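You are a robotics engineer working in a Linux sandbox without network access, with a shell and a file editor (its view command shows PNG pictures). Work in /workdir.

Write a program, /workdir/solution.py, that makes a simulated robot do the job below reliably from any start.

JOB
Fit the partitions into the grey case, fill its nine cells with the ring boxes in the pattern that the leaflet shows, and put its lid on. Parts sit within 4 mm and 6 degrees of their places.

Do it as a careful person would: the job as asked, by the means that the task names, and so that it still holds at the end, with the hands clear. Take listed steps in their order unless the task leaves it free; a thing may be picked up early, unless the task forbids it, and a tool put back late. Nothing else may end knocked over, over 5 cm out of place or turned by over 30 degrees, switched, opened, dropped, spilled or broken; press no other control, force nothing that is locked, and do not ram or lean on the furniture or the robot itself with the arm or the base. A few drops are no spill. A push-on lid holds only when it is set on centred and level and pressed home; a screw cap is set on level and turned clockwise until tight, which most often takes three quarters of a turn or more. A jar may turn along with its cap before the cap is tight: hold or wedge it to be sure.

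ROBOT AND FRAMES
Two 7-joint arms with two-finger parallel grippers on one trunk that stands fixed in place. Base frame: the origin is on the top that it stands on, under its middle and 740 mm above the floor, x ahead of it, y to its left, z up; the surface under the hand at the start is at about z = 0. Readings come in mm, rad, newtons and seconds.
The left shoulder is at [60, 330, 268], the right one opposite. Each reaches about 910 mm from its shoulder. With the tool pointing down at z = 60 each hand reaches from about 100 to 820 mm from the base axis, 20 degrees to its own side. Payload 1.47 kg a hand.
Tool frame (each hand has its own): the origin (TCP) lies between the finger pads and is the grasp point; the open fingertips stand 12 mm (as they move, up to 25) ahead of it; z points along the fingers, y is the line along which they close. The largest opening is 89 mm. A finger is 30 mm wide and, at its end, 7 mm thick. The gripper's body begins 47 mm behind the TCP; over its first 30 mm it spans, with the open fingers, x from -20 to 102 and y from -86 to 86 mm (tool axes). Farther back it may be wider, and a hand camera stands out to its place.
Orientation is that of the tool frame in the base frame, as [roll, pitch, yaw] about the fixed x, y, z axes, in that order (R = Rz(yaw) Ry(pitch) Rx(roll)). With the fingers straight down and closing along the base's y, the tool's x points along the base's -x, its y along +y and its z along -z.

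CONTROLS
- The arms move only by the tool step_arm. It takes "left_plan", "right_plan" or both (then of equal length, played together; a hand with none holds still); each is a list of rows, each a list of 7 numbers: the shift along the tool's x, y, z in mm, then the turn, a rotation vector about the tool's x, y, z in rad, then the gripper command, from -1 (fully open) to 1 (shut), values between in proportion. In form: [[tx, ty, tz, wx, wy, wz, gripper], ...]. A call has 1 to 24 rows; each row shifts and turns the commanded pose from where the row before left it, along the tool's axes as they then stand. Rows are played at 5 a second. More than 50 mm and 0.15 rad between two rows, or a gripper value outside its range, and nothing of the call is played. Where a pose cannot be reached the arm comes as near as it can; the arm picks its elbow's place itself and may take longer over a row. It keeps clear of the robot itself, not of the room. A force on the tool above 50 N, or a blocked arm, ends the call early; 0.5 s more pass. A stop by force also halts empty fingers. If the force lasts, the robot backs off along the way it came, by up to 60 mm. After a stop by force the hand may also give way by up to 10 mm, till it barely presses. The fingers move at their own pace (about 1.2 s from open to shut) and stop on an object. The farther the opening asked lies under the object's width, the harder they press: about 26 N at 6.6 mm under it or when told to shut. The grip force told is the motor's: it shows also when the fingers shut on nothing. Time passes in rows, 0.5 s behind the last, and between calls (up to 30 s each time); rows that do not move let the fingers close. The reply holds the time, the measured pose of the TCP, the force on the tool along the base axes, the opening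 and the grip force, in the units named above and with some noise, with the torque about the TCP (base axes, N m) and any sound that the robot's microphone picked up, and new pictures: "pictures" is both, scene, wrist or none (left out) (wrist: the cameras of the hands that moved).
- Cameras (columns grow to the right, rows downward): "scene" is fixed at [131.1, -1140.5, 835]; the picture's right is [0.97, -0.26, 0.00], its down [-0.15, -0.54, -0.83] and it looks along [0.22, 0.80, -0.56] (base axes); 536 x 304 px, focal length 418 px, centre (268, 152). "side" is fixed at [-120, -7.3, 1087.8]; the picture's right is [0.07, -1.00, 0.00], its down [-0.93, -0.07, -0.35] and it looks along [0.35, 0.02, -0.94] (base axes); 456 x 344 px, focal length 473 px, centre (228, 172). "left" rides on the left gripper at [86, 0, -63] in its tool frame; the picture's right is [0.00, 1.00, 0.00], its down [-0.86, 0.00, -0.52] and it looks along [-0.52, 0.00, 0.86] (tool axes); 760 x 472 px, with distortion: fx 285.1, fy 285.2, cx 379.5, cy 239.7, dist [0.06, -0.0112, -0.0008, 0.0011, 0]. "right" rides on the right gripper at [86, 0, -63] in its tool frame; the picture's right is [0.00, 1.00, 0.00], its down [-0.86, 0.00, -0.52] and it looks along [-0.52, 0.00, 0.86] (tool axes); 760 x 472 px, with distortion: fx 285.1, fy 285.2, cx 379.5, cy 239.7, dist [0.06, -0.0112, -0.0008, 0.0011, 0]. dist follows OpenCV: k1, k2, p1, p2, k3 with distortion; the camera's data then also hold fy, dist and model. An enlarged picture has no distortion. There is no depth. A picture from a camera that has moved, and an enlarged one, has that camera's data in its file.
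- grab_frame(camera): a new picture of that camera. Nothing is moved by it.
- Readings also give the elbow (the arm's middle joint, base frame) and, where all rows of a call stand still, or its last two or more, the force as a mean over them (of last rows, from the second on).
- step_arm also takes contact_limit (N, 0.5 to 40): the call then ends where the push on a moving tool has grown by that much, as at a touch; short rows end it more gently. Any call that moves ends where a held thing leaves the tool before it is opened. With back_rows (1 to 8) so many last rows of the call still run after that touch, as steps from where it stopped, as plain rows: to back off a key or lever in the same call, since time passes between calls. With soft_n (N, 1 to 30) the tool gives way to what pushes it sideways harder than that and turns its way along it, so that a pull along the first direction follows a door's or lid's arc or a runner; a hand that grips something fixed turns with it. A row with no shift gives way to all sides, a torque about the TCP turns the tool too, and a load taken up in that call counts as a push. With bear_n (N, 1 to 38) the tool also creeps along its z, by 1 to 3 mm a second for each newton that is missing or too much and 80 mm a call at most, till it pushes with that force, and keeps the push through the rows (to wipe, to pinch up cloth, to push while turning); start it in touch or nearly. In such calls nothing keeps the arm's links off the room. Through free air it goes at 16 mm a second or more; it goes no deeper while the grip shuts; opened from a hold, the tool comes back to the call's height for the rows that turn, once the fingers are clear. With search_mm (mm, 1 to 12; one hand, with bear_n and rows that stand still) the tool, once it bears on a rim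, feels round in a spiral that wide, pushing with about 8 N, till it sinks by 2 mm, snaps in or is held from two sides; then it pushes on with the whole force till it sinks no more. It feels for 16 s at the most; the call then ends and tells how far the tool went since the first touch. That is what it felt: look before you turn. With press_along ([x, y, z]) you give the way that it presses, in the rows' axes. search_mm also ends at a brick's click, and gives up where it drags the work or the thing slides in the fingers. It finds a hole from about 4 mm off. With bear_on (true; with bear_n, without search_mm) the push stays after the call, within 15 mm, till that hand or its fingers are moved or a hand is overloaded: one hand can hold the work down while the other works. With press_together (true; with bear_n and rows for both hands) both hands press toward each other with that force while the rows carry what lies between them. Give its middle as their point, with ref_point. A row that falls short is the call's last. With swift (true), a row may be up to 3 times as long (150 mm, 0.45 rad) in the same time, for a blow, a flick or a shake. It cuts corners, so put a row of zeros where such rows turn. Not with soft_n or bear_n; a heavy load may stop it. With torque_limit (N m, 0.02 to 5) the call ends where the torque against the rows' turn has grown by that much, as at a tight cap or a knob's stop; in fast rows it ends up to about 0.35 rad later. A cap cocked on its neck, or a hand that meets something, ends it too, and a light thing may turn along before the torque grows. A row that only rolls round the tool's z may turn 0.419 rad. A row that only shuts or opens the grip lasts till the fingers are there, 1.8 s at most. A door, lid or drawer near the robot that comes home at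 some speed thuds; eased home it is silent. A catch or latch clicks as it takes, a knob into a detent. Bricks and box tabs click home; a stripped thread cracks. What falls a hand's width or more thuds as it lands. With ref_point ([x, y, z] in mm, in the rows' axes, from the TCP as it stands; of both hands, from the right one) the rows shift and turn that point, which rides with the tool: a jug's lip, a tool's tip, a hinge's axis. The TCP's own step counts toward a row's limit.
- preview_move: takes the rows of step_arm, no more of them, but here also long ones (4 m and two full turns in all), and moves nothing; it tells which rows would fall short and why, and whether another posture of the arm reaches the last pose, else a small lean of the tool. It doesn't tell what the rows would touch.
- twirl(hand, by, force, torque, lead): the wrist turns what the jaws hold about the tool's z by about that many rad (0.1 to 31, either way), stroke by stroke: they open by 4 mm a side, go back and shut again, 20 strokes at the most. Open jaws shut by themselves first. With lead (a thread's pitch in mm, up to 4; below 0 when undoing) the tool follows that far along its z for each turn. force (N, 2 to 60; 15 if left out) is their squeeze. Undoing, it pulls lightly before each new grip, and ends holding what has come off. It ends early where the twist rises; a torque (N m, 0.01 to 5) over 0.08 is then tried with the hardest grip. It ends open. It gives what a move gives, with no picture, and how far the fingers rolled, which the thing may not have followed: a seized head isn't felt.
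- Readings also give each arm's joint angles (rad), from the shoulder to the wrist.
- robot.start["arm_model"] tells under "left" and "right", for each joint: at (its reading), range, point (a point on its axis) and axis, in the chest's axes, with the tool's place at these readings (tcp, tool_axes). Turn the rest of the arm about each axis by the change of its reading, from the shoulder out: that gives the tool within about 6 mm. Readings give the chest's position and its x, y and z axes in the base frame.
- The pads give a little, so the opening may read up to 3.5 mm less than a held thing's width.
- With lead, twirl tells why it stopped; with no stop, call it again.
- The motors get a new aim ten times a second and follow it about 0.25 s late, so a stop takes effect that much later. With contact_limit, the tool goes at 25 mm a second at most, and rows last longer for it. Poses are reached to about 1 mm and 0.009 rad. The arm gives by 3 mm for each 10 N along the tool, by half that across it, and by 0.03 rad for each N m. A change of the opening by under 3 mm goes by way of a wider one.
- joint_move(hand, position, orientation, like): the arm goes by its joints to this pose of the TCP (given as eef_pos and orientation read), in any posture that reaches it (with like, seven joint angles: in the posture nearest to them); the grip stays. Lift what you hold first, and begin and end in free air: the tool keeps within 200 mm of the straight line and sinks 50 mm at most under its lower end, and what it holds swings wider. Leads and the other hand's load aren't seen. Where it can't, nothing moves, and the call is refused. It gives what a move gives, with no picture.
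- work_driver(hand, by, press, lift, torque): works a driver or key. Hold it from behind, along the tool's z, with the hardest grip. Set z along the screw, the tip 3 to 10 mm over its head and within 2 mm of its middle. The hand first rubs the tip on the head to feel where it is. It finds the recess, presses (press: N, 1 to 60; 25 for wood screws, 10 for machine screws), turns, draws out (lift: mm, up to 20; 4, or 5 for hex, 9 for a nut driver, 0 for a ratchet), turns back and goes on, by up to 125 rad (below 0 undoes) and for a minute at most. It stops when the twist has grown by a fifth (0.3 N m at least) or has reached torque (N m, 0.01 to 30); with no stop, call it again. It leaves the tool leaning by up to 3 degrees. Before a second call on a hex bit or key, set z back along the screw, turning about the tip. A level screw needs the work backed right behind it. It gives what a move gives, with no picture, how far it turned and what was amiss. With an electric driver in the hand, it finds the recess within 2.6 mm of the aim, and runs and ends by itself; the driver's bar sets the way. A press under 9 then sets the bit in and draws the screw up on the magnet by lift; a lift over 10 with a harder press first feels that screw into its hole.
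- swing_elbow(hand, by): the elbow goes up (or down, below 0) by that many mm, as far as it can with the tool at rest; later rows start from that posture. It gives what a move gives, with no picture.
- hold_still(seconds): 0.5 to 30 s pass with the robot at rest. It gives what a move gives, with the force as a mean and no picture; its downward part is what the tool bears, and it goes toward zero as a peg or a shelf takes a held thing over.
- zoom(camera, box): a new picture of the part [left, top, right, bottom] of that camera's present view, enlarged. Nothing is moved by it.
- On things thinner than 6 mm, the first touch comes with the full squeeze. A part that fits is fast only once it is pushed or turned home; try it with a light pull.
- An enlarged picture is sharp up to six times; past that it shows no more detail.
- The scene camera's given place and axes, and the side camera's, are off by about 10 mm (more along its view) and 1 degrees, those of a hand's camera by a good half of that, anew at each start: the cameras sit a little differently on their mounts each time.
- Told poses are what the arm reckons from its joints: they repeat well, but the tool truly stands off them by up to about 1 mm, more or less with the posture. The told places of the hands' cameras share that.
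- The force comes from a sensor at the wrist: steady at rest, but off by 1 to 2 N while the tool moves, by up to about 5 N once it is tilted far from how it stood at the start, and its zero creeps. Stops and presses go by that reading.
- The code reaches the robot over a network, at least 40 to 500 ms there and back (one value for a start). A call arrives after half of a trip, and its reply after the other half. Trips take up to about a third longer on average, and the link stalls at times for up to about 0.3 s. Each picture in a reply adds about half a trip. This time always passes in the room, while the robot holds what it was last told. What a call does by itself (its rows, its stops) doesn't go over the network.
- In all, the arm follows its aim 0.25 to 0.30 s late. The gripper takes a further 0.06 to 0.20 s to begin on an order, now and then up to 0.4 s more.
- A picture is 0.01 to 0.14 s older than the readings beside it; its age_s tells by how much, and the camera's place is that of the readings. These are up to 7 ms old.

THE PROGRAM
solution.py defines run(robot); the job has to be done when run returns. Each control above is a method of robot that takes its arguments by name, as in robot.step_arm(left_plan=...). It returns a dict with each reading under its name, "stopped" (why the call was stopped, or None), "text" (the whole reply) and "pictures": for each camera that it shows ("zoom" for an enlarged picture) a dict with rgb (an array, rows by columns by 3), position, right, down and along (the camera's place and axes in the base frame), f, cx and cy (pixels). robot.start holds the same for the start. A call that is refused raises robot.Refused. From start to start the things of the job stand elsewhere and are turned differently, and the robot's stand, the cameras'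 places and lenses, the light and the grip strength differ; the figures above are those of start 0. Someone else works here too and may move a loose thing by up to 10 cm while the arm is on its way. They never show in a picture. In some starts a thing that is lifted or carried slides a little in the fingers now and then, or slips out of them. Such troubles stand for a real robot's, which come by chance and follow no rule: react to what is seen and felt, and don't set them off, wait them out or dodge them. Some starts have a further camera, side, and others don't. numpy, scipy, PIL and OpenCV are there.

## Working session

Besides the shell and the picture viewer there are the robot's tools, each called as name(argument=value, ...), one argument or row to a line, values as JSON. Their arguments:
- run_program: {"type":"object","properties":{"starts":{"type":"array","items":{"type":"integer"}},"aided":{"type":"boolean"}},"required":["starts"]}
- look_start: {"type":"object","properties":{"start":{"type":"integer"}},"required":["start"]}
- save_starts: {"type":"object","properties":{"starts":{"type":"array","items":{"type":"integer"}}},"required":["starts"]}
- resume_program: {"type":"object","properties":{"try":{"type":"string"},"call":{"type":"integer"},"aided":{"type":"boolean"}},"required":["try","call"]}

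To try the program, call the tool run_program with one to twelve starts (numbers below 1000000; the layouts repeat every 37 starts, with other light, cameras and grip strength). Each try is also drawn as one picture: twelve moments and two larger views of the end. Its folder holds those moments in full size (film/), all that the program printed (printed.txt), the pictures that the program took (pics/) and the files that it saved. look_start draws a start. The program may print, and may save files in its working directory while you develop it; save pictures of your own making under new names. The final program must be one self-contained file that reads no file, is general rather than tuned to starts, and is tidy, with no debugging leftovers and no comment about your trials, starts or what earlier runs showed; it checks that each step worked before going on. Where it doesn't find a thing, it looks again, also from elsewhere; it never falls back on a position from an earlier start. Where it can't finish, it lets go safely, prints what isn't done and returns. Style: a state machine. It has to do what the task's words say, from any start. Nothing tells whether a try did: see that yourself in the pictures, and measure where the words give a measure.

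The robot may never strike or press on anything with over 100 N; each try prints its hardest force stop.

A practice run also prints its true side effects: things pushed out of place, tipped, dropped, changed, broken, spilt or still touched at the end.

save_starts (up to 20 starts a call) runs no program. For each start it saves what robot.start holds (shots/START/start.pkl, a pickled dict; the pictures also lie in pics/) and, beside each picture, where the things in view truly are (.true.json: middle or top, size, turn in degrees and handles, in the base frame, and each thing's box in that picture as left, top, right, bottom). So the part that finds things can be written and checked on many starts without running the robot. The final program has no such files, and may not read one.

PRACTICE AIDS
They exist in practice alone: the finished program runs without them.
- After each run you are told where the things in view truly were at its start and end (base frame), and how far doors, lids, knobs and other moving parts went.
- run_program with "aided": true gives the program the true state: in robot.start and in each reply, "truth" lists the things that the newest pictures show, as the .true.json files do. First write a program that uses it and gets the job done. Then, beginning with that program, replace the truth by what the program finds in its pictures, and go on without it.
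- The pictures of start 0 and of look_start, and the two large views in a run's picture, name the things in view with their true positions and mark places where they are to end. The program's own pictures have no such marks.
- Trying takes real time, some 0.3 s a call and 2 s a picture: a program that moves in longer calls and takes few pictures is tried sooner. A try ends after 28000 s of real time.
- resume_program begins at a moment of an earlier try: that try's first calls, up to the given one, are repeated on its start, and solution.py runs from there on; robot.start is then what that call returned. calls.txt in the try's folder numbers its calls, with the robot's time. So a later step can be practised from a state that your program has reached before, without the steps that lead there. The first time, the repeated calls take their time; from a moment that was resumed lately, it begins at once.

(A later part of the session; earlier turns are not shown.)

```bash
cd /workdir && cat src/g_view.py src/h_fit.py src/i_see.py
```

```text
# ---------------------------------------------------------------- pictures

# The tints of each material, from its sheen to its shade.
TINTS = {"table": [(-0.14, -0.15), (-0.19, -0.18)], "grey": [(0.0, 0.0), (0.02, -0.02)],
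         "cream": [(0.05, -0.12), (0.05, -0.18)], "card": [(0.12, -0.24), (0.15, -0.33), (0.17, -0.42)],
         "wood": [(0.16, -0.08), (0.22, -0.14), (0.36, -0.22)], "red": [(0.5, 0.08), (0.9, 0.12)],
         "green": [(-0.4, -0.23), (-0.7, -0.33)], "blue": [(-0.14, 0.28), (-0.35, 0.5)],
         "yellow": [(0.21, -0.8), (0.23, -1.2)]}
BOX_COLOURS = sorted({colour for row in PATTERN for colour in row})


def tint_of(rgb):
    """Red and blue against green, as logarithms: the same in light and in shade."""
    level = np.log(rgb + 3.0)
    return level[..., ::2] - level[..., 1:2]


def share(rgb, *materials):
    """From 0 to 1: how surely each colour is that of one of the materials."""
    tint = tint_of(rgb)
    red, blue = tint[..., 0], tint[..., 1]
    own, rest = (np.sqrt(functools.reduce(np.minimum, [
        (red - r) ** 2 + (blue - b) ** 2 for name, tints in TINTS.items() if (name in materials) == chosen
        for r, b in tints])) for chosen in (True, False))
    return np.clip(0.5 + (rest - own) / (rest + own + 1e-6), 0, 1)


def white_balance(rgb):
    """Gains that give the green table top its usual tint."""
    small = cv2.resize(rgb, None, fx=0.25, fy=0.25, interpolation=cv2.INTER_AREA).reshape(-1, 3)
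    tint = tint_of(small.astype(float))
    green = (np.abs(tint.mean(1) + 0.25) < 0.16) & (tint[:, 0] < -0.02) & (small[:, 1] > 40)
    red, blue = np.exp(np.array(TINTS["table"][0]) - np.median(tint[green], 0)) if green.mean() > 0.02 else (1, 1)
    return np.array([red, 1, blue], np.float32)


class View:
    """A picture of a hand camera, with where it was taken from."""

    def __init__(self, picture, arm):
        if arm.gains is None:
            arm.gains = white_balance(picture["rgb"])
        self.arm, self.width = arm, arm.width
        self.rgb = cv2.GaussianBlur(picture["rgb"].astype(np.float32) * arm.gains, (0, 0), 0.7)
        self.rgb *= 100 / max(10.0, np.median(self.rgb[::4, ::4, 1]))
        self.told = camera_pose(picture)
        self.tool = self.told @ inverse(arm.mount)
        self.focal = np.array([picture["f"], picture.get("fy", picture["f"])])
        self.centre = np.array([picture["cx"], picture["cy"]])
        self.dist = np.array(picture.get("dist", np.zeros(5)), float)

    @property
    def camera(self):
        return self.told @ nudge(self.arm.mount_error)

    @property
    def eye(self):
        return self.camera[:3, 3]

    def pixels(self, points, camera=None):
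        """Where the points show; far outside the picture for those that are behind or beside the camera."""
        local = apply(inverse(self.camera if camera is None else camera), points)
        depth = np.maximum(local[..., 2], 1e-3)
        x, y = local[..., 0] / depth, local[..., 1] / depth
        square = np.minimum(x * x + y * y, 3.0)
        k1, k2, p1, p2, k3 = self.dist
        gain = 1 + square * (k1 + square * (k2 + square * k3))
        x, y = np.clip(x, -3, 3), np.clip(y, -3, 3)
        return np.stack([x * gain + 2 * p1 * x * y + p2 * (square + 2 * x * x),
                         y * gain + 2 * p2 * x * y + p1 * (square + 2 * y * y)], -1) * self.focal + self.centre

    def rays(self, pixels):
        matrix = np.array([[self.focal[0], 0, self.centre[0]], [0, self.focal[1], self.centre[1]], [0, 0, 1]])
        flat = cv2.undistortPoints(np.asarray(pixels, float).reshape(-1, 1, 2), matrix, self.dist)[:, 0]
        return np.column_stack([flat, np.ones(len(flat))]) @ self.camera[:3, :3].T

    def on_level(self, pixels, z):
        """Where the pixels' rays meet the level z; nan for those that do not go down."""
        rays = self.rays(pixels)
        return self.eye + rays * ((z - self.eye[2]) / np.where(rays[:, 2] < -0.05, rays[:, 2], np.nan))[:, None]

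    def clear(self):
        """1 where the picture shows something other than the hand's own fingers."""
        balls = moved_balls(self.tool, hull_balls(self.width)[:8] + (0, 0, 0, 8))
        near = np.zeros(self.rgb.shape[:2], np.uint8)
        for ball, pixel in zip(balls, self.pixels(balls[:, :3])):
            radius = self.focal[0] * 1.5 * ball[3] / np.linalg.norm(ball[:3] - self.eye)
            cv2.circle(near, tuple(int(value) for value in pixel), int(radius), 1, -1)
        smooth = cv2.blur(self.rgb, (3, 3))
        brightest = smooth.max(2)
        dark = (brightest < 52) & (brightest - smooth.min(2) < 5 + 0.1 * brightest)
        fingers = cv2.morphologyEx(near & dark, cv2.MORPH_CLOSE, np.ones((3, 3)))
        return 1 - cv2.dilate(cv2.morphologyEx(fingers, cv2.MORPH_OPEN, np.ones((5, 5))), np.ones((5, 5))).astype(np.float32)

    def at(self, pixels):
        """The colours at an array of pixels, and which of them are in clear view."""
        grid = pixels.reshape(-1, pixels.shape[-2], 2).astype(np.float32)
        colours = cv2.remap(self.rgb, grid, None, cv2.INTER_LINEAR).reshape(pixels.shape[:-1] + (3,))
        return colours, cv2.remap(self.clear, grid, None, cv2.INTER_LINEAR).reshape(pixels.shape[:-1]) > 0.99

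    def sample(self, points):
        return self.at(self.pixels(points))

    def steepness(self, points):
        """The sine of the angle at which the camera looks down on the points."""
        return (self.eye[2] - points[..., 2]) / np.linalg.norm(points - self.eye, axis=-1)


class Sheet:
    """A grid on a level plane: rows run along x, columns along y."""

    def __init__(self, centre, half, step):
        self.step = step
        offsets = [np.arange(-h, h + 0.01, step) for h in np.broadcast_to(half, 2)]
        self.points = np.stack([*np.meshgrid(*offsets, indexing="ij"), np.zeros([len(o) for o in offsets])], -1) + centre

    def peaks(self, score, least, spacing):
        """Row and column of the local maxima, the highest first."""
        size = int(spacing / self.step) | 1
        found = np.argwhere((score >= cv2.dilate(score, np.ones((size, size)))) & (score > least))
        return [tuple(cell) for cell in found[np.argsort(-score[tuple(found.T)])]]

    def layers(self, views, z, *cues):
        """What each cue says of the plane at height z, from the view that sees each cell most steeply; 0 where unseen."""
        points = self.points + UP * z
        colours, steepest = np.zeros(points.shape, np.float32), np.full(points.shape[:2], 0.4)
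        for view in views:
            seen, clear = view.sample(points)
            steep = view.steepness(points) * clear
            colours[steep > steepest] = seen[steep > steepest]
            steepest = np.maximum(steep, steepest)
        return [(cue(colours) * (steepest > 0.4)).astype(np.float32) for cue in cues]

    def match(self, patches, yaws, least, spacing):
        """Places where a pattern fits, as (score, pose), the best first.

        A patch is a layer, a weight and rectangles (x, y, half x, half y) over which the layer's mean is taken."""
        reach = max(math.hypot(abs(x) + half_x, abs(y) + half_y) for _, _, parts in patches for x, y, half_x, half_y in parts)
        offsets = Sheet((0, 0, 0), self.step * math.ceil(reach / self.step), self.step).points
        scores = []
        for yaw in yaws:
            local, total = offsets @ rot((0, 0, yaw)), 0
            for layer, weight, parts in patches:
                kernel = sum(np.clip(0.5 + (half_x - np.abs(local[..., 0] - x)) / self.step, 0, 1)
                             * np.clip(0.5 + (half_y - np.abs(local[..., 1] - y)) / self.step, 0, 1)
                             for x, y, half_x, half_y in parts)
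                total = total + cv2.filter2D(layer, -1, weight * kernel / kernel.sum(), borderType=cv2.BORDER_CONSTANT)
            scores.append(total)
        best, turn = np.max(scores, 0), np.argmax(scores, 0)
        return [(best[cell], flat_pose(*self.points[cell], yaws[turn[cell]])) for cell in self.peaks(best, least, spacing)]


# ---------------------------------------------------------------- fitting edges

class Edge:
    """A straight edge in a thing's frame. Across it, toward out, its cue falls; with no cue any step counts.

    For a thin line the cue falls to both sides."""

    def __init__(self, a, b, out, cue, spacing=5.0, weight=1.0, thin=False):
        a, b = np.asarray(a, float), np.asarray(b, float)
        self.along = (b - a) / np.linalg.norm(b - a)
        trim = min(2.5, 0.35 * np.linalg.norm(b - a)) * self.along
        self.points = line_points(a + trim, b - trim, spacing)
        self.out, self.cue, self.weight, self.thin = np.asarray(out, float), cue, weight, thin

    def strength(self, colours, span):
        inner, middle, outer = slice(None, -2 * span), slice(span, -span), slice(2 * span, None)
        level = colours if self.cue is None else self.cue(colours)
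        if self.thin:
            return level[:, middle] - np.maximum(level[:, inner], level[:, outer])
        level = cv2.blur(level, (2 * span - 3, 1))
        fall = level[:, inner] - level[:, outer]
        return np.linalg.norm(fall, axis=2) / 2 if self.cue is None else fall

    def find(self, view, place, reach, blocks):
        """For the points in clear view: the points, the pixels of the nearby step (nan for none), the normals."""
        points = apply(place, self.points)
        pixels, ahead, beside = view.pixels(points + np.array([(0, 0, 0), self.along, self.out])[:, None] @ place[:3, :3].T)
        tangents = (ahead - pixels) / np.maximum(np.linalg.norm(ahead - pixels, axis=1, keepdims=True), 1e-6)
        normals = tangents[:, ::-1] * (1, -1)
        normals *= np.sign(((beside - pixels) * normals).sum(1, keepdims=True))
        span = 6 if self.thin else max(2, reach // 2)
        offsets = np.arange(-2 * reach - span - 1, 2 * reach + span + 2) / 2
        lanes = np.array([-1.0, 0.0, 1.0])[:, None, None, None] * tangents[:, None]
        colours, clear = view.at(pixels[:, None] + normals[:, None] * offsets[:, None] + lanes)
        clear, offsets = clear.all(0), offsets[span:-span]
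        clear = clear[:, :-2 * span] & clear[:, 2 * span:]
        strength = self.strength(colours.mean(0), span)
        peak = (strength * clear * np.exp(-0.5 * (offsets / reach) ** 2))[:, 1:-1].argmax(1) + 1
        before, top, after = (strength[np.arange(len(peak)), peak + i] for i in (-1, 0, 1))
        offset = offsets[peak] + np.clip(0.25 * (before - after) / np.minimum(before - 2 * top + after, -1e-6), -1, 1)
        found = pixels + normals * np.where((top > 5) & (top > 0.97 * np.maximum(before, after)), offset, np.nan)[:, None]
        shown = clear[:, len(offsets) // 2] & ~hidden(view.eye, points, blocks)
        return self.points[shown], found[shown], normals[shown]


def hidden(eye, points, blocks):
    """Which points lie behind one of the blocks, or close beside its outline."""
    result = np.zeros(len(points), bool)
    for place, half in blocks:
        start = apply(inverse(place), eye)
        rays = apply(inverse(place), points) - start + 1e-9
        low, high = (-half - 1.5 - start) / rays, (half + 1.5 - start) / rays
        enter, leave = np.minimum(low, high).max(1), np.maximum(low, high).min(1)
        result |= (enter < leave) & (enter < 0.97) & (leave > 0)
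    return result


class Fit:
    """The pose at which a model's edges fall on those in the pictures.

    model(eye) gives the edges to be seen from a point of the thing's frame. loose tells how far the pose may be off
    along and about its own axes, and blocks what may stand in the way."""

    MOUNT_LOOSE = np.array([6.0, 6.0, 6.0, 0.012, 0.012, 0.012])

    def __init__(self, views, model, start, loose, reaches=(8, 4, 2), blocks=()):
        self.views, self.model, self.start, self.loose, self.blocks = views, model, start, np.asarray(loose, float), blocks
        self.pose, self.change, self.found = start, np.zeros(6), []
        for reach in reaches:
            self.search(reach)
            self.solve(max(0.5, reach / 5))

    def search(self, reach):
        self.found = [(view, edge, *edge.find(view, self.pose, reach, self.blocks))
                      for view in self.views for edge in self.model(apply(inverse(self.pose), view.eye))]

    def solve(self, scale, calibrate=False):
        """Moves the pose, and with calibrate also the camera on its hand, to suit the steps that were found."""
        arm, batches = self.views[0].arm, []
        spread = np.r_[self.loose, self.MOUNT_LOOSE * calibrate]
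        values, free = np.r_[self.change, arm.mount_error], spread > 0
        for view in self.views:
            columns = [np.concatenate(column) for column in zip(*(
                (points, pixels, normals, np.full(len(points), edge.weight))
                for source, edge, points, pixels, normals in self.found if source is view))]
            batches.append((view, *(column[np.isfinite(columns[1][:, 0])] for column in columns)))

        def misses(scaled):
            values[free] = scaled * spread[free]
            place, parts = self.start @ nudge(values[:6]), [scaled]
            for view, points, pixels, normals, weights in batches:
                miss = ((view.pixels(apply(place, points), view.told @ nudge(values[6:])) - pixels) * normals).sum(1)
                parts.append(weights * np.sign(miss) * np.sqrt(np.log1p((miss / scale) ** 2)))
            return np.concatenate(parts)

        best = least_squares(misses, values[free] / spread[free], method="lm", xtol=1e-3, ftol=1e-4, max_nfev=200)
        values[free] = best.x * spread[free]
        self.pose, self.change, arm.mount_error = self.start @ nudge(values[:6]), values[:6], values[6:]

    def support(self, chosen=lambda edge: True, within=1.5):
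        """Of the chosen edges: how many points have a step where the model puts them, and how many are in view."""
        hits = shown = 0
        for view, edge, points, pixels, normals in self.found:
            if chosen(edge) and len(points):
                miss = ((view.pixels(apply(self.pose, points)) - pixels) * normals).sum(1)
                hits, shown = hits + int((np.abs(miss) < within).sum()), shown + len(points)
        return hits, shown

    def quality(self, least=10, **options):
        """The share of the edges in view that fit; it counts as if at least so many points were in view."""
        hits, shown = self.support(**options)
        return hits / max(shown, least)


def calibrate(fits):
    """Finds how a camera truly sits on its hand from the fits of one thing in several views; gives the joint fit."""
    joint = Fit([fit.views[0] for fit in fits], fits[0].model, fits[0].start, ON_TABLE, (), fits[0].blocks)
    for fit in fits:
        turn = inverse(joint.pose) @ fit.pose
        flip = np.array([-1, -1, 1]) if turn[0, 0] < 0 else 1
        joint.found += [(view, edge, points * flip, pixels, normals) for view, edge, points, pixels, normals in fit.found]
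    joint.solve(20.0, calibrate=True)
    for reach in (3, 2, 2):
        joint.solve(1.0, calibrate=True)
        joint.search(reach)
    joint.solve(0.5, calibrate=True)
    return joint


def of(*materials):
    return lambda rgb: 40 * share(rgb, *materials)


def mix(red, green, blue):
    return lambda rgb: rgb @ np.array([red, green, blue], np.float32)


def ring(corners, cue, sign=1, **options):
    """The edges of a level polygon round the origin whose corners run anticlockwise."""
    return [Edge(a, b, sign * np.cross(b - a, UP) / np.linalg.norm(b - a), cue, **options)
            for a, b in zip(corners, np.roll(corners, -1, 0))]


def outline(half, cue, eye):
    """The edges of a block that stand against the background; very short ones count more."""
    edges, axes = [], np.eye(3)
    for i, side_j, side_k in itertools.product(range(3), (1, -1), (1, -1)):
        j, k = (i + 1) % 3, (i + 2) % 3
        if (side_j * eye[j] > half[j]) != (side_k * eye[k] > half[k]):
            corner = side_j * axes[j] + side_k * axes[k]
            edges.append(Edge((corner - axes[i]) * half, (corner + axes[i]) * half, corner, cue,
                              weight=2.5 if half[i] < 2 else 1.0))
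    return edges


# ---------------------------------------------------------------- finding things

ON_TABLE = np.array([15.0, 15.0, 0, 0, 0, 0.15])


def paper(rgb):
    return share(rgb, "grey", "cream") * np.clip((rgb[..., 1] - 70) / 30, 0, 1)


def signed(cue):
    return lambda rgb: 2 * cue(rgb) - 1


def bare_table(rgb):
    return (np.abs(tint_of(rgb) - np.mean(TINTS["table"], 0)).max(-1) < 0.075) * (rgb[..., 1] > 25) * 1.0


def sheet_under(views, step, reach=520):
    eyes = np.array([view.eye for view in views]) * (1, 1, 0)
    return Sheet((eyes.max(0) + eyes.min(0)) / 2, (eyes.max(0) - eyes.min(0))[:2] / 2 + reach, step)


def table_reach(view):
    """How far ahead and to the left bare table top is seen: there is no wall before that."""
    small = cv2.resize(view.rgb, None, fx=0.5, fy=0.5, interpolation=cv2.INTER_AREA)
    bare = cv2.morphologyEx(bare_table(cv2.blur(small, (3, 3))).astype(np.uint8), cv2.MORPH_OPEN, np.ones((7, 7)))
    points = view.on_level(np.argwhere(bare)[:, ::-1] * 2 + 0.5, 0) if bare.any() else np.zeros((0, 3))
    points = points[np.linalg.norm(points - view.eye, axis=1) < 2.6 * view.eye[2]]
    return np.sort(points[:, :2], 0)[-12] if len(points) > 100 else np.full(2, -math.inf)


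def case_edges(eye):
    """The outer edge of the rim, but not where the wall under it shows as a sliver that would blur it."""
    edges = ring(rectangle(*CASE_HALF, CASE_RIM), mix(0, 0, 1), spacing=7)
    return [edge for edge in edges if not 0.012 < (eye - edge.points[0]) @ edge.out / (eye[2] - CASE_RIM) < 0.12 + eye[2] / 1500]


def fit_case(view, start, loose, blocks=()):
    """First by the border of its grey, which nothing inside the case can mimic, then by the rim's edge."""
    border = ring(rectangle(*CASE_HALF, CASE_RIM), of("grey", "cream"), spacing=10)
    rough = Fit([view], lambda eye: border, start, loose, (26, 12, 6), blocks)
    return Fit([view], case_edges, rough.pose, loose, (6, 3, 2), blocks)


def find_case(views, least=70):
    """The empty case, with at least so many points of its rim in view: a pale floor in a wooden holder on the table."""
    sheet = sheet_under(views, 4.0)
    pale, = sheet.layers(views, CASE_RIM / 2, signed(paper))
    wood, bare = sheet.layers(views, HOLDER_TOP, lambda rgb: share(rgb, "wood"), signed(bare_table))
    patches = [(pale, 1.0, [(0, 0, *(CASE_HALF - 10))]), (wood, 1.0, frame_patch(*CASE_HALF, 12)),
               (bare, 0.5, frame_patch(*(HOLDER_HALF + 4), 12))]
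    for _, place in sheet.match(patches, np.radians(np.arange(-84, 91, 6)), 0.7, 150)[:3]:
        view = min(views, key=lambda view: np.linalg.norm(view.pixels(place[:3, 3]) - view.centre + (0, 60)))
        for leeway in (1.0, 0.2):
            fit = fit_case(view, place, ON_TABLE + leeway * np.array([0, 0, 8, 0.01, 0.01, 0]))
            if fit.quality(least) > 0.7:
                fit.start = flat_pose(*place_on_level(view, fit.pose, 0), wrap(yaw_of(fit.pose), math.pi))
                return fit
    return None


def place_on_level(view, place, z):
    """The point at height z on the line from the camera through the pose."""
    return view.eye + (place[:3, 3] - view.eye) * (z - view.eye[2]) / (place[2, 3] - view.eye[2])


def find_leaflet(view, far_wall):
    """The foot of the leaflet's stand, as (score, pose): bare table in front and at both sides, paper behind."""
    sheet = sheet_under([view], 4.0)
    pale, bare = sheet.layers([view], 0, signed(paper), signed(bare_table))
    half = LEAFLET_HALF_WIDTH
    patches = [(pale, 1.0, [(12, 0, 10, half)]), (pale, -0.5, [(-7, 0, 5, half)]), (bare, 0.3, [(-12, 0, 10, half)]),
               (pale, 0.3, [(8, side * (half - 12), 6, 10) for side in (1, -1)]),
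               (pale, -0.3, [(6, side * (half + 16), 6, 10) for side in (1, -1)])]
    found = sheet.match(patches, np.radians(np.arange(-24, 25, 2)), 1.2, 300)
    return next((foot for foot in found if foot[1][0, 3] < far_wall - 80), (0.0, None))
```

```bash
cd /workdir && cat src/j_boxes.py src/k_flat.py src/k_loose.py; cat tail.py stage.py rep.sh rep2.sh
```

```text
# ---------------------------------------------------------------- finding ring boxes

PRINT_FRAME = 21.5, 14.5
PRINT_DIAMOND = np.array([(5.8, 0, 20), (0, 6.8, 20), (-5.8, 0, 20), (0, -6.8, 20)])


def ink(colour):
    """A cue that is high on the print: gold on the dark boxes, brown on the pale ones."""
    return mix(-0.5, -0.5, 0) if colour in ("cream", "yellow") else mix(0.5, 0.5, 0)


def box_print(colour, scale=1.0):
    frame = ring(rectangle(*PRINT_FRAME, HALF["box"][2]) * scale, ink(colour), spacing=3.5, thin=True)
    return frame + ring(PRINT_DIAMOND * scale, ink(colour), spacing=2.0)


def fit_held_box(view, colour, start, loose):
    """The pose of a box between the fingers, which squeeze it a little, by its outline and its print; or None."""
    scale, pressed = np.ones(3), np.abs(view.tool[:3, 1] @ start[:3, :2]).argmax()
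    scale[pressed] = np.clip(view.width / (2 * HALF["box"][pressed]), 0.95, 1)
    border = functools.partial(outline, (HALF["box"] - (0.5, 0.5, 0)) * scale, of(colour))

    def model(eye):
        return border(eye) + box_print(colour, scale) * int(eye[2] - HALF["box"][2] > 0.2 * np.linalg.norm(eye))

    fit = Fit([view], model, Fit([view], border, start, loose, (22, 10)).pose, loose, (5, 3, 2))
    return fit.pose if fit.quality(25, within=2) > 0.5 else None


def box_colour(view, place):
    angles = np.linspace(0, 2 * math.pi, 24, endpoint=False)
    around = np.column_stack([10.5 * np.cos(angles), 10.5 * np.sin(angles), np.full(24, HALF["box"][2])])
    colours, clear = view.sample(apply(place, around))
    if clear.mean() < 0.5:
        return None
    middle = np.median(colours[clear], 0)
    return max(BOX_COLOURS, key=lambda colour: share(middle, colour, *["grey"] * (colour == "cream")))


def diamonds(view, sheet, top):
    """Small spots that are lighter or darker than the even ground round them, at the height top."""
    level, = sheet.layers([view], top, lambda rgb: np.log(rgb[..., 0] + rgb[..., 1] + 20))
    radius = np.linalg.norm(Sheet((0, 0, 0), 12, sheet.step).points, axis=2)
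    spot, band = (1.0 * mask / mask.sum() for mask in (radius < 3.5, (radius > 8.5) & (radius < 12)))
    ground = cv2.filter2D(level, -1, band)
    rough = np.sqrt(np.abs(cv2.filter2D(level * level, -1, band) - ground * ground))
    score = (np.abs(cv2.filter2D(level, -1, spot) - ground) - 1.5 * rough) * (ground > 3)
    for row, column in sheet.peaks(score, 0.08, 25)[:40]:
        near = slice(max(0, row - 5), row + 6), slice(max(0, column - 5), column + 6)
        weights = np.abs(level[near] - ground[row, column])
        weights = np.maximum(weights - 0.5 * weights.max(), 0)[..., None]
        yield (sheet.points[near] * weights).sum((0, 1)) / weights.sum() + UP * top


def find_boxes(view, sheet, level):
    """Upright boxes with their middle near that level: a diamond, and round it the printed frame at some turn and height."""
    boxes, top = [], level + HALF["box"][2]
    yaws, heights = np.radians(np.arange(0, 180, 3)), top + np.array([0, -7, 7, 15, 24])
    frame = np.array([np.vstack([edge.points + shift * edge.out for edge in box_print("red")[:4]])
                      for shift in (0, -2.5, 2.5)]) * (1, 1, 0)
    turned = np.einsum("yij,lpj->lypi", turns(2, yaws), frame)
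    for spot in diamonds(view, sheet, top):
        colour = box_colour(view, pose(spot - UP * HALF["box"][2]))
        if colour is None:
            continue
        tops = np.array([place_on_level(view, pose(spot), z) for z in heights])
        colours, clear = view.sample(turned[:, None] + tops[:, None, None])
        on, inside, outside = ink(colour)(colours)
        score = (np.clip(on - np.maximum(inside, outside), 0, 12) * clear.all(0)).mean(2)
        height, turn = np.unravel_index(score.argmax(), score.shape)
        if score.max() > 2:
            start = flat_pose(*tops[height] - UP * HALF["box"][2], yaws[turn])
            fit = Fit([view], lambda eye: box_print(colour), start, (4, 4, 8, 0.03, 0.03, 0.1), (4, 3, 2))
            if fit.quality(36) > 0.7:
                boxes.append(Part("box", fit.pose, colour))
    return boxes


# ---------------------------------------------------------------- finding partitions and the lid

LID_FRAME, RIBBON_HALF = 16.5, 7.0
LIT_CARD = mix(1, 0, -0.6)


def any_card(rgb):
    return np.minimum(rgb[..., 0] - rgb[..., 2], 40) * share(rgb, "card", "cream")


def fit_partition(view, kind, start, loose):
    """The pose of a partition that is seen from near, or None: first across, then along by an end that is in view."""
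    half = HALF[kind]
    model = functools.partial(outline, half, any_card)
    fit = Fit([view], model, start, np.r_[0, loose[1:]], (22, 10, 5))
    eye = apply(inverse(fit.pose), view.eye)[0]
    shifts = np.arange(-20, 20, 0.5)
    for end in np.sign([eye, -eye]) if loose[0] else ():
        line = [(end * (half[0] + shift), 0, half[2] * np.sign(half[0] - end * eye)) for shift in shifts]
        colours, clear = view.sample(apply(fit.pose, line))
        shift = shifts[np.cumsum((any_card(colours) - 10) * clear).argmax()]
        if clear[np.abs(shifts) < 4].all() and clear[np.abs(shifts - shift) < 2].all():
            if abs(shift) > 18:
                return None
            fit = Fit([view], model, fit.pose @ pose((end * shift, 0, 0)), loose, (5, 3))
            break
    return fit.pose if fit.quality(20, within=2) > 0.6 else None


def fit_seated_partition(view, kind, seat):
    """The pose of a partition in its slots, seen from the side; either end may have stayed up on the rim."""
    half = HALF[kind]
    slope = math.asin((CASE_RIM - CASE_FLOOR) / (2 * half[0]))
    starts = [seat @ pose(UP * half[0] * abs(math.sin(angle)), rot((0, angle, 0))) for angle in (0, slope, -slope)]
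    fits = [Fit([view], functools.partial(outline, half, any_card), start, (1, 0.5, 3, 0, 0.03, 0.003), (6, 3)) for start in starts]
    best = max(fits, key=lambda fit: fit.quality(30))
    return best.pose if best.quality(30) > 0.5 else None


def card_lines(view, sheet, level):
    """Thin lines of card at the height of a partition's top, as (score, kind, pose of the partition)."""
    bright, card = sheet.layers([view], level + HALF["long"][2], LIT_CARD, lambda rgb: share(rgb, "card", "cream"))
    ridge = cv2.morphologyEx(cv2.GaussianBlur(bright, (0, 0), 0.6), cv2.MORPH_TOPHAT, np.ones((7, 7))) * card
    lines = cv2.HoughLines((ridge > 9).astype(np.uint8), 1, math.pi / 360, int(90 / sheet.step))
    along = np.arange(-np.hypot(*ridge.shape), np.hypot(*ridge.shape), 0.5)
    for distance, angle in [] if lines is None else lines[:150, 0]:
        cells = np.outer(along, (-math.sin(angle), math.cos(angle))) + distance * np.array([math.cos(angle), math.sin(angle)])
        profile = cv2.remap(ridge, cells[None].astype(np.float32), None, cv2.INTER_LINEAR)[0]
        profile = np.minimum(profile, 10) + 0.05 * profile - 5
        for kind in ("long", "short"):
            score = np.convolve(profile, np.ones(int(4 * HALF[kind][0] / sheet.step)), "same") * sheet.step / 2
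            column, row = cells[score.argmax()]
            yield score.max(), kind, flat_pose(*sheet.points[0, 0] + (row * sheet.step, column * sheet.step, level), -angle)


def find_partitions(view, sheet, level):
    """Upright partitions, with their middle at that level, that are seen steeply and with both ends free."""
    parts, tried = [], []
    for score, kind, place in sorted(card_lines(view, sheet, level), key=lambda line: -line[0]):
        if score < 500 or any((np.abs(apply(inverse(other), place[:3, 3])[:2]) < (120, 14)).all() for other in tried):
            continue
        tried.append(place)
        beyond = apply(place, [(side * (HALF[kind][0] + gap), 0, HALF[kind][2]) for side in (1, -1) for gap in (0, 7, 14)])
        if view.sample(beyond)[1].all() and view.steepness(beyond).min() > 0.5 and view.steepness(place[:3, 3]) > 0.8:
            fit = Fit([view], lambda eye: ring(rectangle(*HALF[kind]), LIT_CARD), place, (5, 3, 0, 0, 0, 0.03), (5, 3, 2))
            if fit.quality(66, within=2) > 0.6:
                parts.append(Part(kind, fit.pose))
    return parts


@functools.cache
def lid_top():
    half = HALF["lid"]
    edges = ring(rectangle(*half), None, spacing=7) + ring(rectangle(*(half - (LID_FRAME, LID_FRAME, 0))), None, spacing=7)
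    for side, end in itertools.product((1, -1), repeat=2):
        edges.append(Edge((side * RIBBON_HALF, end * 25, half[2]), (side * RIBBON_HALF, end * half[1], half[2]),
                          (side, 0, 0), mix(1, -1, 0), spacing=4))
    return edges + [Edge((-RIBBON_HALF, end * half[1], half[2]), (RIBBON_HALF, end * half[1], half[2]), (0, end, 0),
                         mix(1, -1, 0), spacing=3) for end in (1, -1)]


def fit_lid(view, start, loose, reaches=(20, 12, 6, 3, 2)):
    """The lid's pose, or None. One frame width along the ribbon the edges fit nearly as well, so those poses are tried too."""
    fits = [Fit([view], lambda eye: lid_top(), start, loose, reaches)]
    fits += [Fit([view], lambda eye: lid_top(), fits[0].pose @ pose((0, shift, 0)), loose, (5, 3, 2))
             for shift in (LID_FRAME, -LID_FRAME)]
    best = max(fits, key=lambda fit: fit.quality(150))
    return best.pose if best.quality(150) > 0.6 else None


def find_lid(view, sheet, level):
    """The lid, bow up, with its middle at that level: a red ribbon across a grey frame."""
    half = HALF["lid"]
    red, grey = sheet.layers([view], level + half[2], lambda rgb: share(rgb, "red"), signed(lambda rgb: share(rgb, "grey")))
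    patches = [(red, 1.0, [(0, 0, RIBBON_HALF, half[1])]),
               (red, -1.0, [(side * 22, end * 60, 6, 28) for side in (1, -1) for end in (1, -1)]),
               (grey, 0.5, frame_patch(half[0] - LID_FRAME, half[1] - LID_FRAME, LID_FRAME))]
    for _, place in sheet.match(patches, np.radians(np.arange(0, 180, 4)), 0.65, 150)[:2]:
        place = fit_lid(view, raised(place, level), (8, 8, 5, 0.02, 0.02, 0.06), (10, 6, 3, 2))
        if place is not None:
            return [Part("lid", place)]
    return []


# ---------------------------------------------------------------- finding parts that have fallen

def surface(part):
    return of(part.colour) if part.kind == "box" else any_card


def known_blocks(table):
    return [(place, half + 2) for part in table.parts for place, half in part.blocks] + table.stands()


def spot_fallen(view, table, part):
    """The rough place of a patch of the part's colour and size that no known part explains, or None."""
    sheet, (length, narrow, wide) = sheet_under([view], 2.0, 300), part.half
    own, = sheet.layers([view], 0, lambda rgb: surface(part)(rgb) > 20)
    own *= ~hidden(view.eye, sheet.points.reshape(-1, 3), known_blocks(table)).reshape(own.shape)
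    own *= sheet.points[..., 1] > table.fence - 30
    rim = 14 if part.kind == "box" else 8
    patches = [(own, 0.8, [(0, 0, length - 4, narrow)]), (own, 0.2, [(0, 0, length, wide)]),
               (own, -0.8, frame_patch(length + rim, wide + rim, 8))]
    found = sheet.match(patches, np.radians(np.arange(0, 180, 3)), 0.42, 100)
    return found[0][1] if found else None


def top_mark(views, part, place):
    """How well the pictures agree with this way up: a box has its diamond on top, a partition has its notches at one edge."""
    if part.kind != "box":
        along, opens = NOTCH[part.kind]
        spots = [[(end * along, 0, edge * opens * depth) for end in (1, -1) for depth in (5, 7, 9)] for edge in (-1, 1)]
        return sum(np.subtract(*any_card(view.sample(apply(place, spots))[0]).mean(1)) for view in views)
    angles = np.linspace(0, 2 * math.pi, 12, endpoint=False)
    spots = [np.column_stack([radius * np.cos(angles), radius * np.sin(angles), np.full(12, part.half[2])]) for radius in (2, 10.5)]
    facing = [view for view in views if apply(inverse(place), view.eye)[2] - part.half[2] > 0.2 * view.eye[2]]
    return max((np.subtract(*np.median(ink(part.colour)(view.sample(apply(place, spots))[0]), 1)) for view in facing), default=6)


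def fit_fallen(views, table, part, rough):
    """The pose of a part that may lie in any way, from its outline in several views; or None."""
    quarter = math.pi / 2
    if part.kind == "box":
        starts = [pose(UP * z, rot((0, 0, yaw)) @ rot((0, pitch, 0))) for z, pitch in ((22, 0), (29, quarter))
                  for yaw in np.radians((0, 30, -30, 60, -60, 90))]
        loose, step = (10, 10, 10, 0.2, 0.2, 0.2), 1
    else:
        starts = [pose(UP * z, rot((roll, 0, 0))) for z in (4, 18, 32) for roll in (0, 0.8, -0.8, quarter)]
        loose, step = (12, 12, 12, 0.5, 0.1, 0.1), 2
    model = functools.partial(outline, part.half, surface(part))
    fits = [Fit(views, model, rough @ start, loose, (24, 12, 6), known_blocks(table)) for start in starts]
    fits = [Fit(views, model, fit.pose, loose, (6, 3, 2), known_blocks(table)) for fit in sorted(fits, key=lambda fit: -fit.quality(60))[:3]]
    best = max(fits, key=lambda fit: fit.quality(60, within=1))
    if best.quality(60) < 0.55:
        return None
    rolled = [best.pose @ pose(matrix=rot((turn * quarter, 0, 0))) for turn in range(0, 4, step)]
    if part.kind != "box" and abs(best.pose[2, 2]) > 0.85:
        return min(rolled, key=tilt_of)
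    return max(rolled, key=lambda place: top_mark(views, part, place))


# ================================================================ DEV TAIL
import pickle, time, traceback
np.set_printoptions(precision=1, suppress=True, linewidth=200)
LOG = []
STOP_AFTER = 99


class Spy:
    def __init__(self, robot):
        self.robot, self.start, self.Refused = robot, robot.start, robot.Refused
        self.truth, self.t, self.calls, self.pics = robot.start.get("truth"), 0.0, 0, 0
        self.job = self.seen = None
        if "left" not in (robot.start.get("pictures") or {}) or "right" not in robot.start["pictures"]:
            self.start = dict(robot.start, pictures={h: robot.grab_frame(camera=h)["pictures"][h] for h in ("left", "right")})
            LOG.extend([None, None])

    def __getattr__(self, name):
        def call(**kw):
            try:
                r = getattr(self.robot, name)(**kw)
            except self.Refused as e:
                self.calls += 1
                print(f"    #{self.calls} REFUSED {name} {kw.get('hand')} {np.array(kw.get('position', []))} {str(e)[:300]}")
                raise
            self.calls += 1
            self.t = r.get("t", self.t)
            if r.get("truth") and name == "grab_frame":
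                self.truth = r["truth"]
                if self.job and self.job.now == "inspect":
                    self.seen = self.truth
            if name in ("joint_move", "step_arm") and self.job and self.job.table.case is not None:
                h = kw.get("hand") or ("left" if "left_plan" in kw else "right")
                arm = next(a for a in self.job.arms if a.name == h)
                q = np.array(r[h + "_joint angles"])
                links, tool = all_balls(arm.chain, q, hull_balls(arm.width))
                wall = block_gap(np.concatenate([links[:, 6:], tool], 1), self.job.table.walls())[0]
                stand = block_gap(links[:, 6:], self.job.table.leaflet_blocks())[0]
                dev = np.linalg.norm((links - arm_balls(arm.chain, kw["like"])[0])[0, :, :3], axis=1).max() if name == "joint_move" else 0
                if wall < 26 or stand < 18 or dev > 20:
                    print(f"    #{self.calls} CLOSE {name} {h} wall {wall:.0f} leaflet {stand:.0f} deviation {dev:.0f} q {np.array2string(q, precision=2)}")
            if "leant" in r.get("text", "") or "sound" in r.get("text", "").lower() or "thud" in r.get("text", ""):
                print(f"    #{self.calls} NOTE", [l for l in r["text"].split(chr(10)) if "leant" in l or "sound" in l.lower() or "thud" in l])
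            if name == "preview_move" and "no clear" in r["text"]:
                print(f"    #{self.calls} NOTE preview", r["text"][:200])
            if name == "step_arm" and "out of reach" in r.get("text", ""):
                print(f"    #{self.calls} NOTE", [l for l in r["text"].split(chr(10)) if "out of reach" in l])
            if r.get("stopped"):
                h = kw.get("hand") or ("left" if "left_plan" in kw else "right")
                print(f"    #{self.calls} stopped {name}: {r['stopped']} pos {np.array(r[h + '_eef_pos'])} F {np.array(r[h + '_contact_force'])} w {r[h + '_grip_width']}")
            return r
        return call


def true_of(spy, part, place):
    name = {"box": f"{part.colour} ring box", "lid": "window lid"}.get(part.kind, f"{part.kind} partition")
    c = [x for x in spy.truth or [] if x["name"].startswith(name)]
    if not c or place is None:
        return "no truth" if place is not None else "NONE"
    x = min(c, key=lambda x: np.linalg.norm(np.array(x["centre"]) - place[:3, 3]))
    d = place[:3, 3] - np.array(x["centre"]) + UP * 10 * (part.kind == "lid")
    return f"err {d} yaw {math.degrees(wrap(yaw_of(place) - math.radians(x['yaw']), math.pi)):.1f}"


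def show(p):
    return "None" if p is None else f"{p[:3, 3]} yaw {math.degrees(yaw_of(p)):.1f} tilt {math.degrees(tilt_of(p)):.1f}"


class DevJob(Job):
    def look(self, arm=None):
        view = super().look(arm)
        arm = view.arm
        self.robot.pics += 1
        LOG.append(dict(arm=arm.name, tool=view.tool, width=view.width, mount=arm.mount, mount_error=arm.mount_error.copy(),
                        known=[(p.kind, p.colour, p.pose) for p in self.table.parts], leaflet=self.table.leaflet, fence=self.table.fence,
                        gains=arm.gains, truth=self.robot.truth, state=self.now, call=self.robot.calls, held=self.held, case=self.table.case,
                        part=self.transfer and (self.transfer.part.kind, self.transfer.part.colour, self.transfer.part.pose), told=view.told,
                        focal=view.focal, centre=view.centre, dist=view.dist))
        print(f"    pic {len(LOG) - 1} call {self.robot.calls} tool {view.tool[:3, 3]}")
        return view

    def measure(self, view, part, *a):
        place = super().measure(view, part, *a)
        print(f"    measure {part}: {show(place)} {true_of(self.robot, part, place)}")
        return place

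    def measure_held(self, view):
        place = super().measure_held(view)
        moved = None if place is None else (inverse(view.tool @ self.held) @ place)
        print(f"    held: {show(place)} {true_of(self.robot, self.transfer.part, place)} vs expected {show(moved)}")
        return place

    def note_case(self, view, *a):
        before = self.table.case
        ok = super().note_case(view, *a)
        c = [x for x in self.robot.truth or [] if x["name"] == "trade case"]
        print(f"    case ok {ok} moved {self.table.case[:2, 3] - before[:2, 3]} {math.degrees(yaw_of(self.table.case) - yaw_of(before)):.2f}",
              f"err {self.table.case[:2, 3] - c[0]['centre'][:2]} {math.degrees(wrap(yaw_of(self.table.case) - math.radians(c[0]['yaw'] + 90), math.pi)):.2f}" if c else "")
        return ok

    def note_parts(self, view, *a):
        seen = super().note_parts(view, *a)
        bad = [f"{p} {p.pose[:3, 3]} {true_of(self.robot, p, p.pose)}" for p in seen]
        print(f"    saw {len(seen)}, known {len(self.table.parts)}" + ("\n      " + "\n      ".join(bad) if self.now in ("calibrate", "search") and bad else ""))
        return seen

    def lower(self, *a, **k):
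        gap = super().lower(*a, **k)
        print(f"    lowered: gap {gap:.1f} F {self.arm.reading('contact_force')} T {self.arm.reading('wrist_torque') * 100}")
        return gap

    def in_place(self, seat, place):
        ok = super().in_place(seat, place)
        print(f"    in_place {ok}: {show(inverse(self.table.case @ seat.local) @ turned_like(place, self.table.case @ seat.local))}")
        return ok


def logged(name):
    plain = getattr(Job, name)

    @functools.wraps(plain)
    def state(self):
        self.now, t0 = name, time.process_time()
        print(f"[{self.robot.t:.0f}s #{self.robot.calls}] {name}")
        if name == "choose" and sum(seat.part is not None for seat in self.table.seats) >= STOP_AFTER:
            return None
        try:
            return plain(self)
        except Exception as e:
            if not isinstance(e, (Trouble, self.robot.Refused)):
                print("CRASH", traceback.format_exc())
            raise
        finally:
            if name == "choose" and self.transfer:
                t = self.transfer
                print(f"    -> {self.seat}: {t.arm.name} cost {t.cost:.1f} from {show(t.part.pose)} grasp {t.grasp.local[:3, 3]} w {t.grasp.width} open {t.grasp.opening} tilt {180 - math.degrees(tilt_of(t.grasp.local)):.0f}")
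            if name == "choose" and self.transfer and self.transfer.onward:
                t = self.transfer.onward
                print(f"       onward {t.arm.name} meeting {show(self.transfer.goal)} grasp {t.grasp.local[:3, 3]} tilt {180 - math.degrees(tilt_of(t.grasp.local)):.0f}")
            if name == "search" and self.sighting:
                print("    sighting", show(self.sighting[1]))
            if name == "examine":
                p = self.table.parts[-1]
                print(f"    last part {p} {show(p.pose)} {true_of(self.robot, p, p.pose)}", [(x["centre"], x["tilt"]) for x in self.robot.truth or [] if x["name"].startswith(str(p))])
            if name in ("find_case", "calibrate"):
                print(f"    case {show(self.table.case)} leaflet {show(self.table.leaflet)} reach {self.table.reach}", [(a.name, a.calibrated, a.mount_error * (1, 1, 1, 57, 57, 57)) for a in self.arms])
            if time.process_time() - t0 > 3:
                print(f"    cpu {time.process_time() - t0:.1f}")
    return state


for _name in ("find_case calibrate search choose inspect approach reach grasp carry line_up set_partition set_box set_lid "
              "try_again release verify recover finish examine pinch_up hand_over").split():
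    setattr(DevJob, _name, logged(_name))


def run(robot):
    import contextlib, io, re
    spy, buf = Spy(robot), io.StringIO()
    with contextlib.redirect_stdout(buf):
        try:
            spy.job = DevJob(spy)
            spy.job.run()
        except Exception:
            print(traceback.format_exc())
        worst = ""
        if spy.seen:
            case = spy.job.table.case
            parts = [x for x in spy.seen if "partition" in x["name"]]
            if len(parts) == 4:
                mid = np.mean([x["centre"][:2] for x in parts], 0)
                offs = [min((np.linalg.norm(np.array(x["centre"][:2]) - mid - s.local[:2, 3]) for x in spy.seen if f"{s.colour} ring box" in x["name"]), default=99) for s in spy.job.table.seats if s.kind == "box"]
                worst = f"box offs {np.array(offs)}"
        print(f"END t {spy.t:.0f} calls {spy.calls} pics {spy.pics} cpu {time.process_time():.0f} {worst}")
    open("log.txt", "w").write(buf.getvalue())
    print("\n".join(l[:150] for l in buf.getvalue().split("\n") if re.match("[a-zA-Z]", l))[-700:])
    pickle.dump(LOG, open("log2.pkl", "wb"))


# ---- practice scenes: let each part of the chosen kinds fall once
def staged_carry(self, plain=DevJob.carry):
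    arm, part = self.arm, self.transfer.part
    if not hasattr(self, "dice"):
        self.dice, self.staged = np.random.default_rng(int(self.robot.start["pictures"]["left"]["rgb"].sum()) + SEED), []
    if part.kind not in STAGE_KINDS or self.seat in self.staged or self.transfer.onward:
        return plain(self)
    self.staged.append(self.seat)
    d = self.dice
    toward = (self.transfer.goal[:3, 3] - arm.aim[:3, 3]) * (1, 1, 0)
    shift = toward / max(1, np.linalg.norm(toward)) * d.uniform(0, REACH) + d.normal(0, 10, 3) * (1, 1, 0)
    turn = (d.uniform(-0.08, 0.08), 0, d.uniform(-0.25, 0.25))
    if part.kind == "box":
        turn = (d.choice((0, 0.8, -0.8)), 0, 0)
        turn = turn if turn[0] else (0, d.choice((0.9, -0.9)), 0)
        shift[2] = 15
    target = shifted(arm.aim @ pose(matrix=rot(turn)), shift)
    joints = arm.chain.follow(arm.joints, target)
    if joints is None or space_for(arm, self.arms[1], self.table, without=part).slack(joints[None])[0, [0, 2, 4, 5, 6]].min() < -8:
        print("    STAGE skipped")
        return plain(self)
    arm.glide(target, step=15, contact_limit=6)
    arm.grip(self.transfer.grasp.width + 25)
    self.robot.hold_still(seconds=1.0)
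    arm.glide(raised(arm.aim, 20))
    arm.grip(0)
    print("    STAGED fall of", part, shift, np.degrees(turn))
    raise Trouble("staged")


DevJob.carry = staged_carry
#!/bin/bash
# summary of runs
for d in "$@"; do echo "== $d"; f=$d/log.txt; [ -f $f ] || f=$d/printed.txt; grep -nE "^[a-zA-Z_]|REFUSED|CLOSE|NOTE|left the tool|NONE|blocked|in_place False|try_again" $f | cut -c1-200; done
#!/bin/bash
for d in "$@"; do echo "== $d"; grep -nE "^[a-zA-Z_]|REFUSED|CLOSE|NOTE|left the tool|NONE|blocked|in_place False|try_again|last part|sighting|STAGE|onward|hand_over|pinch_up|lowered|held:" $d/log.txt | cut -c1-230 | awk '{k=$0; sub(/^[0-9]+: */,"",k); sub(/^#[0-9]+/,"",k); if (c[k]++<2) print}'; done
```

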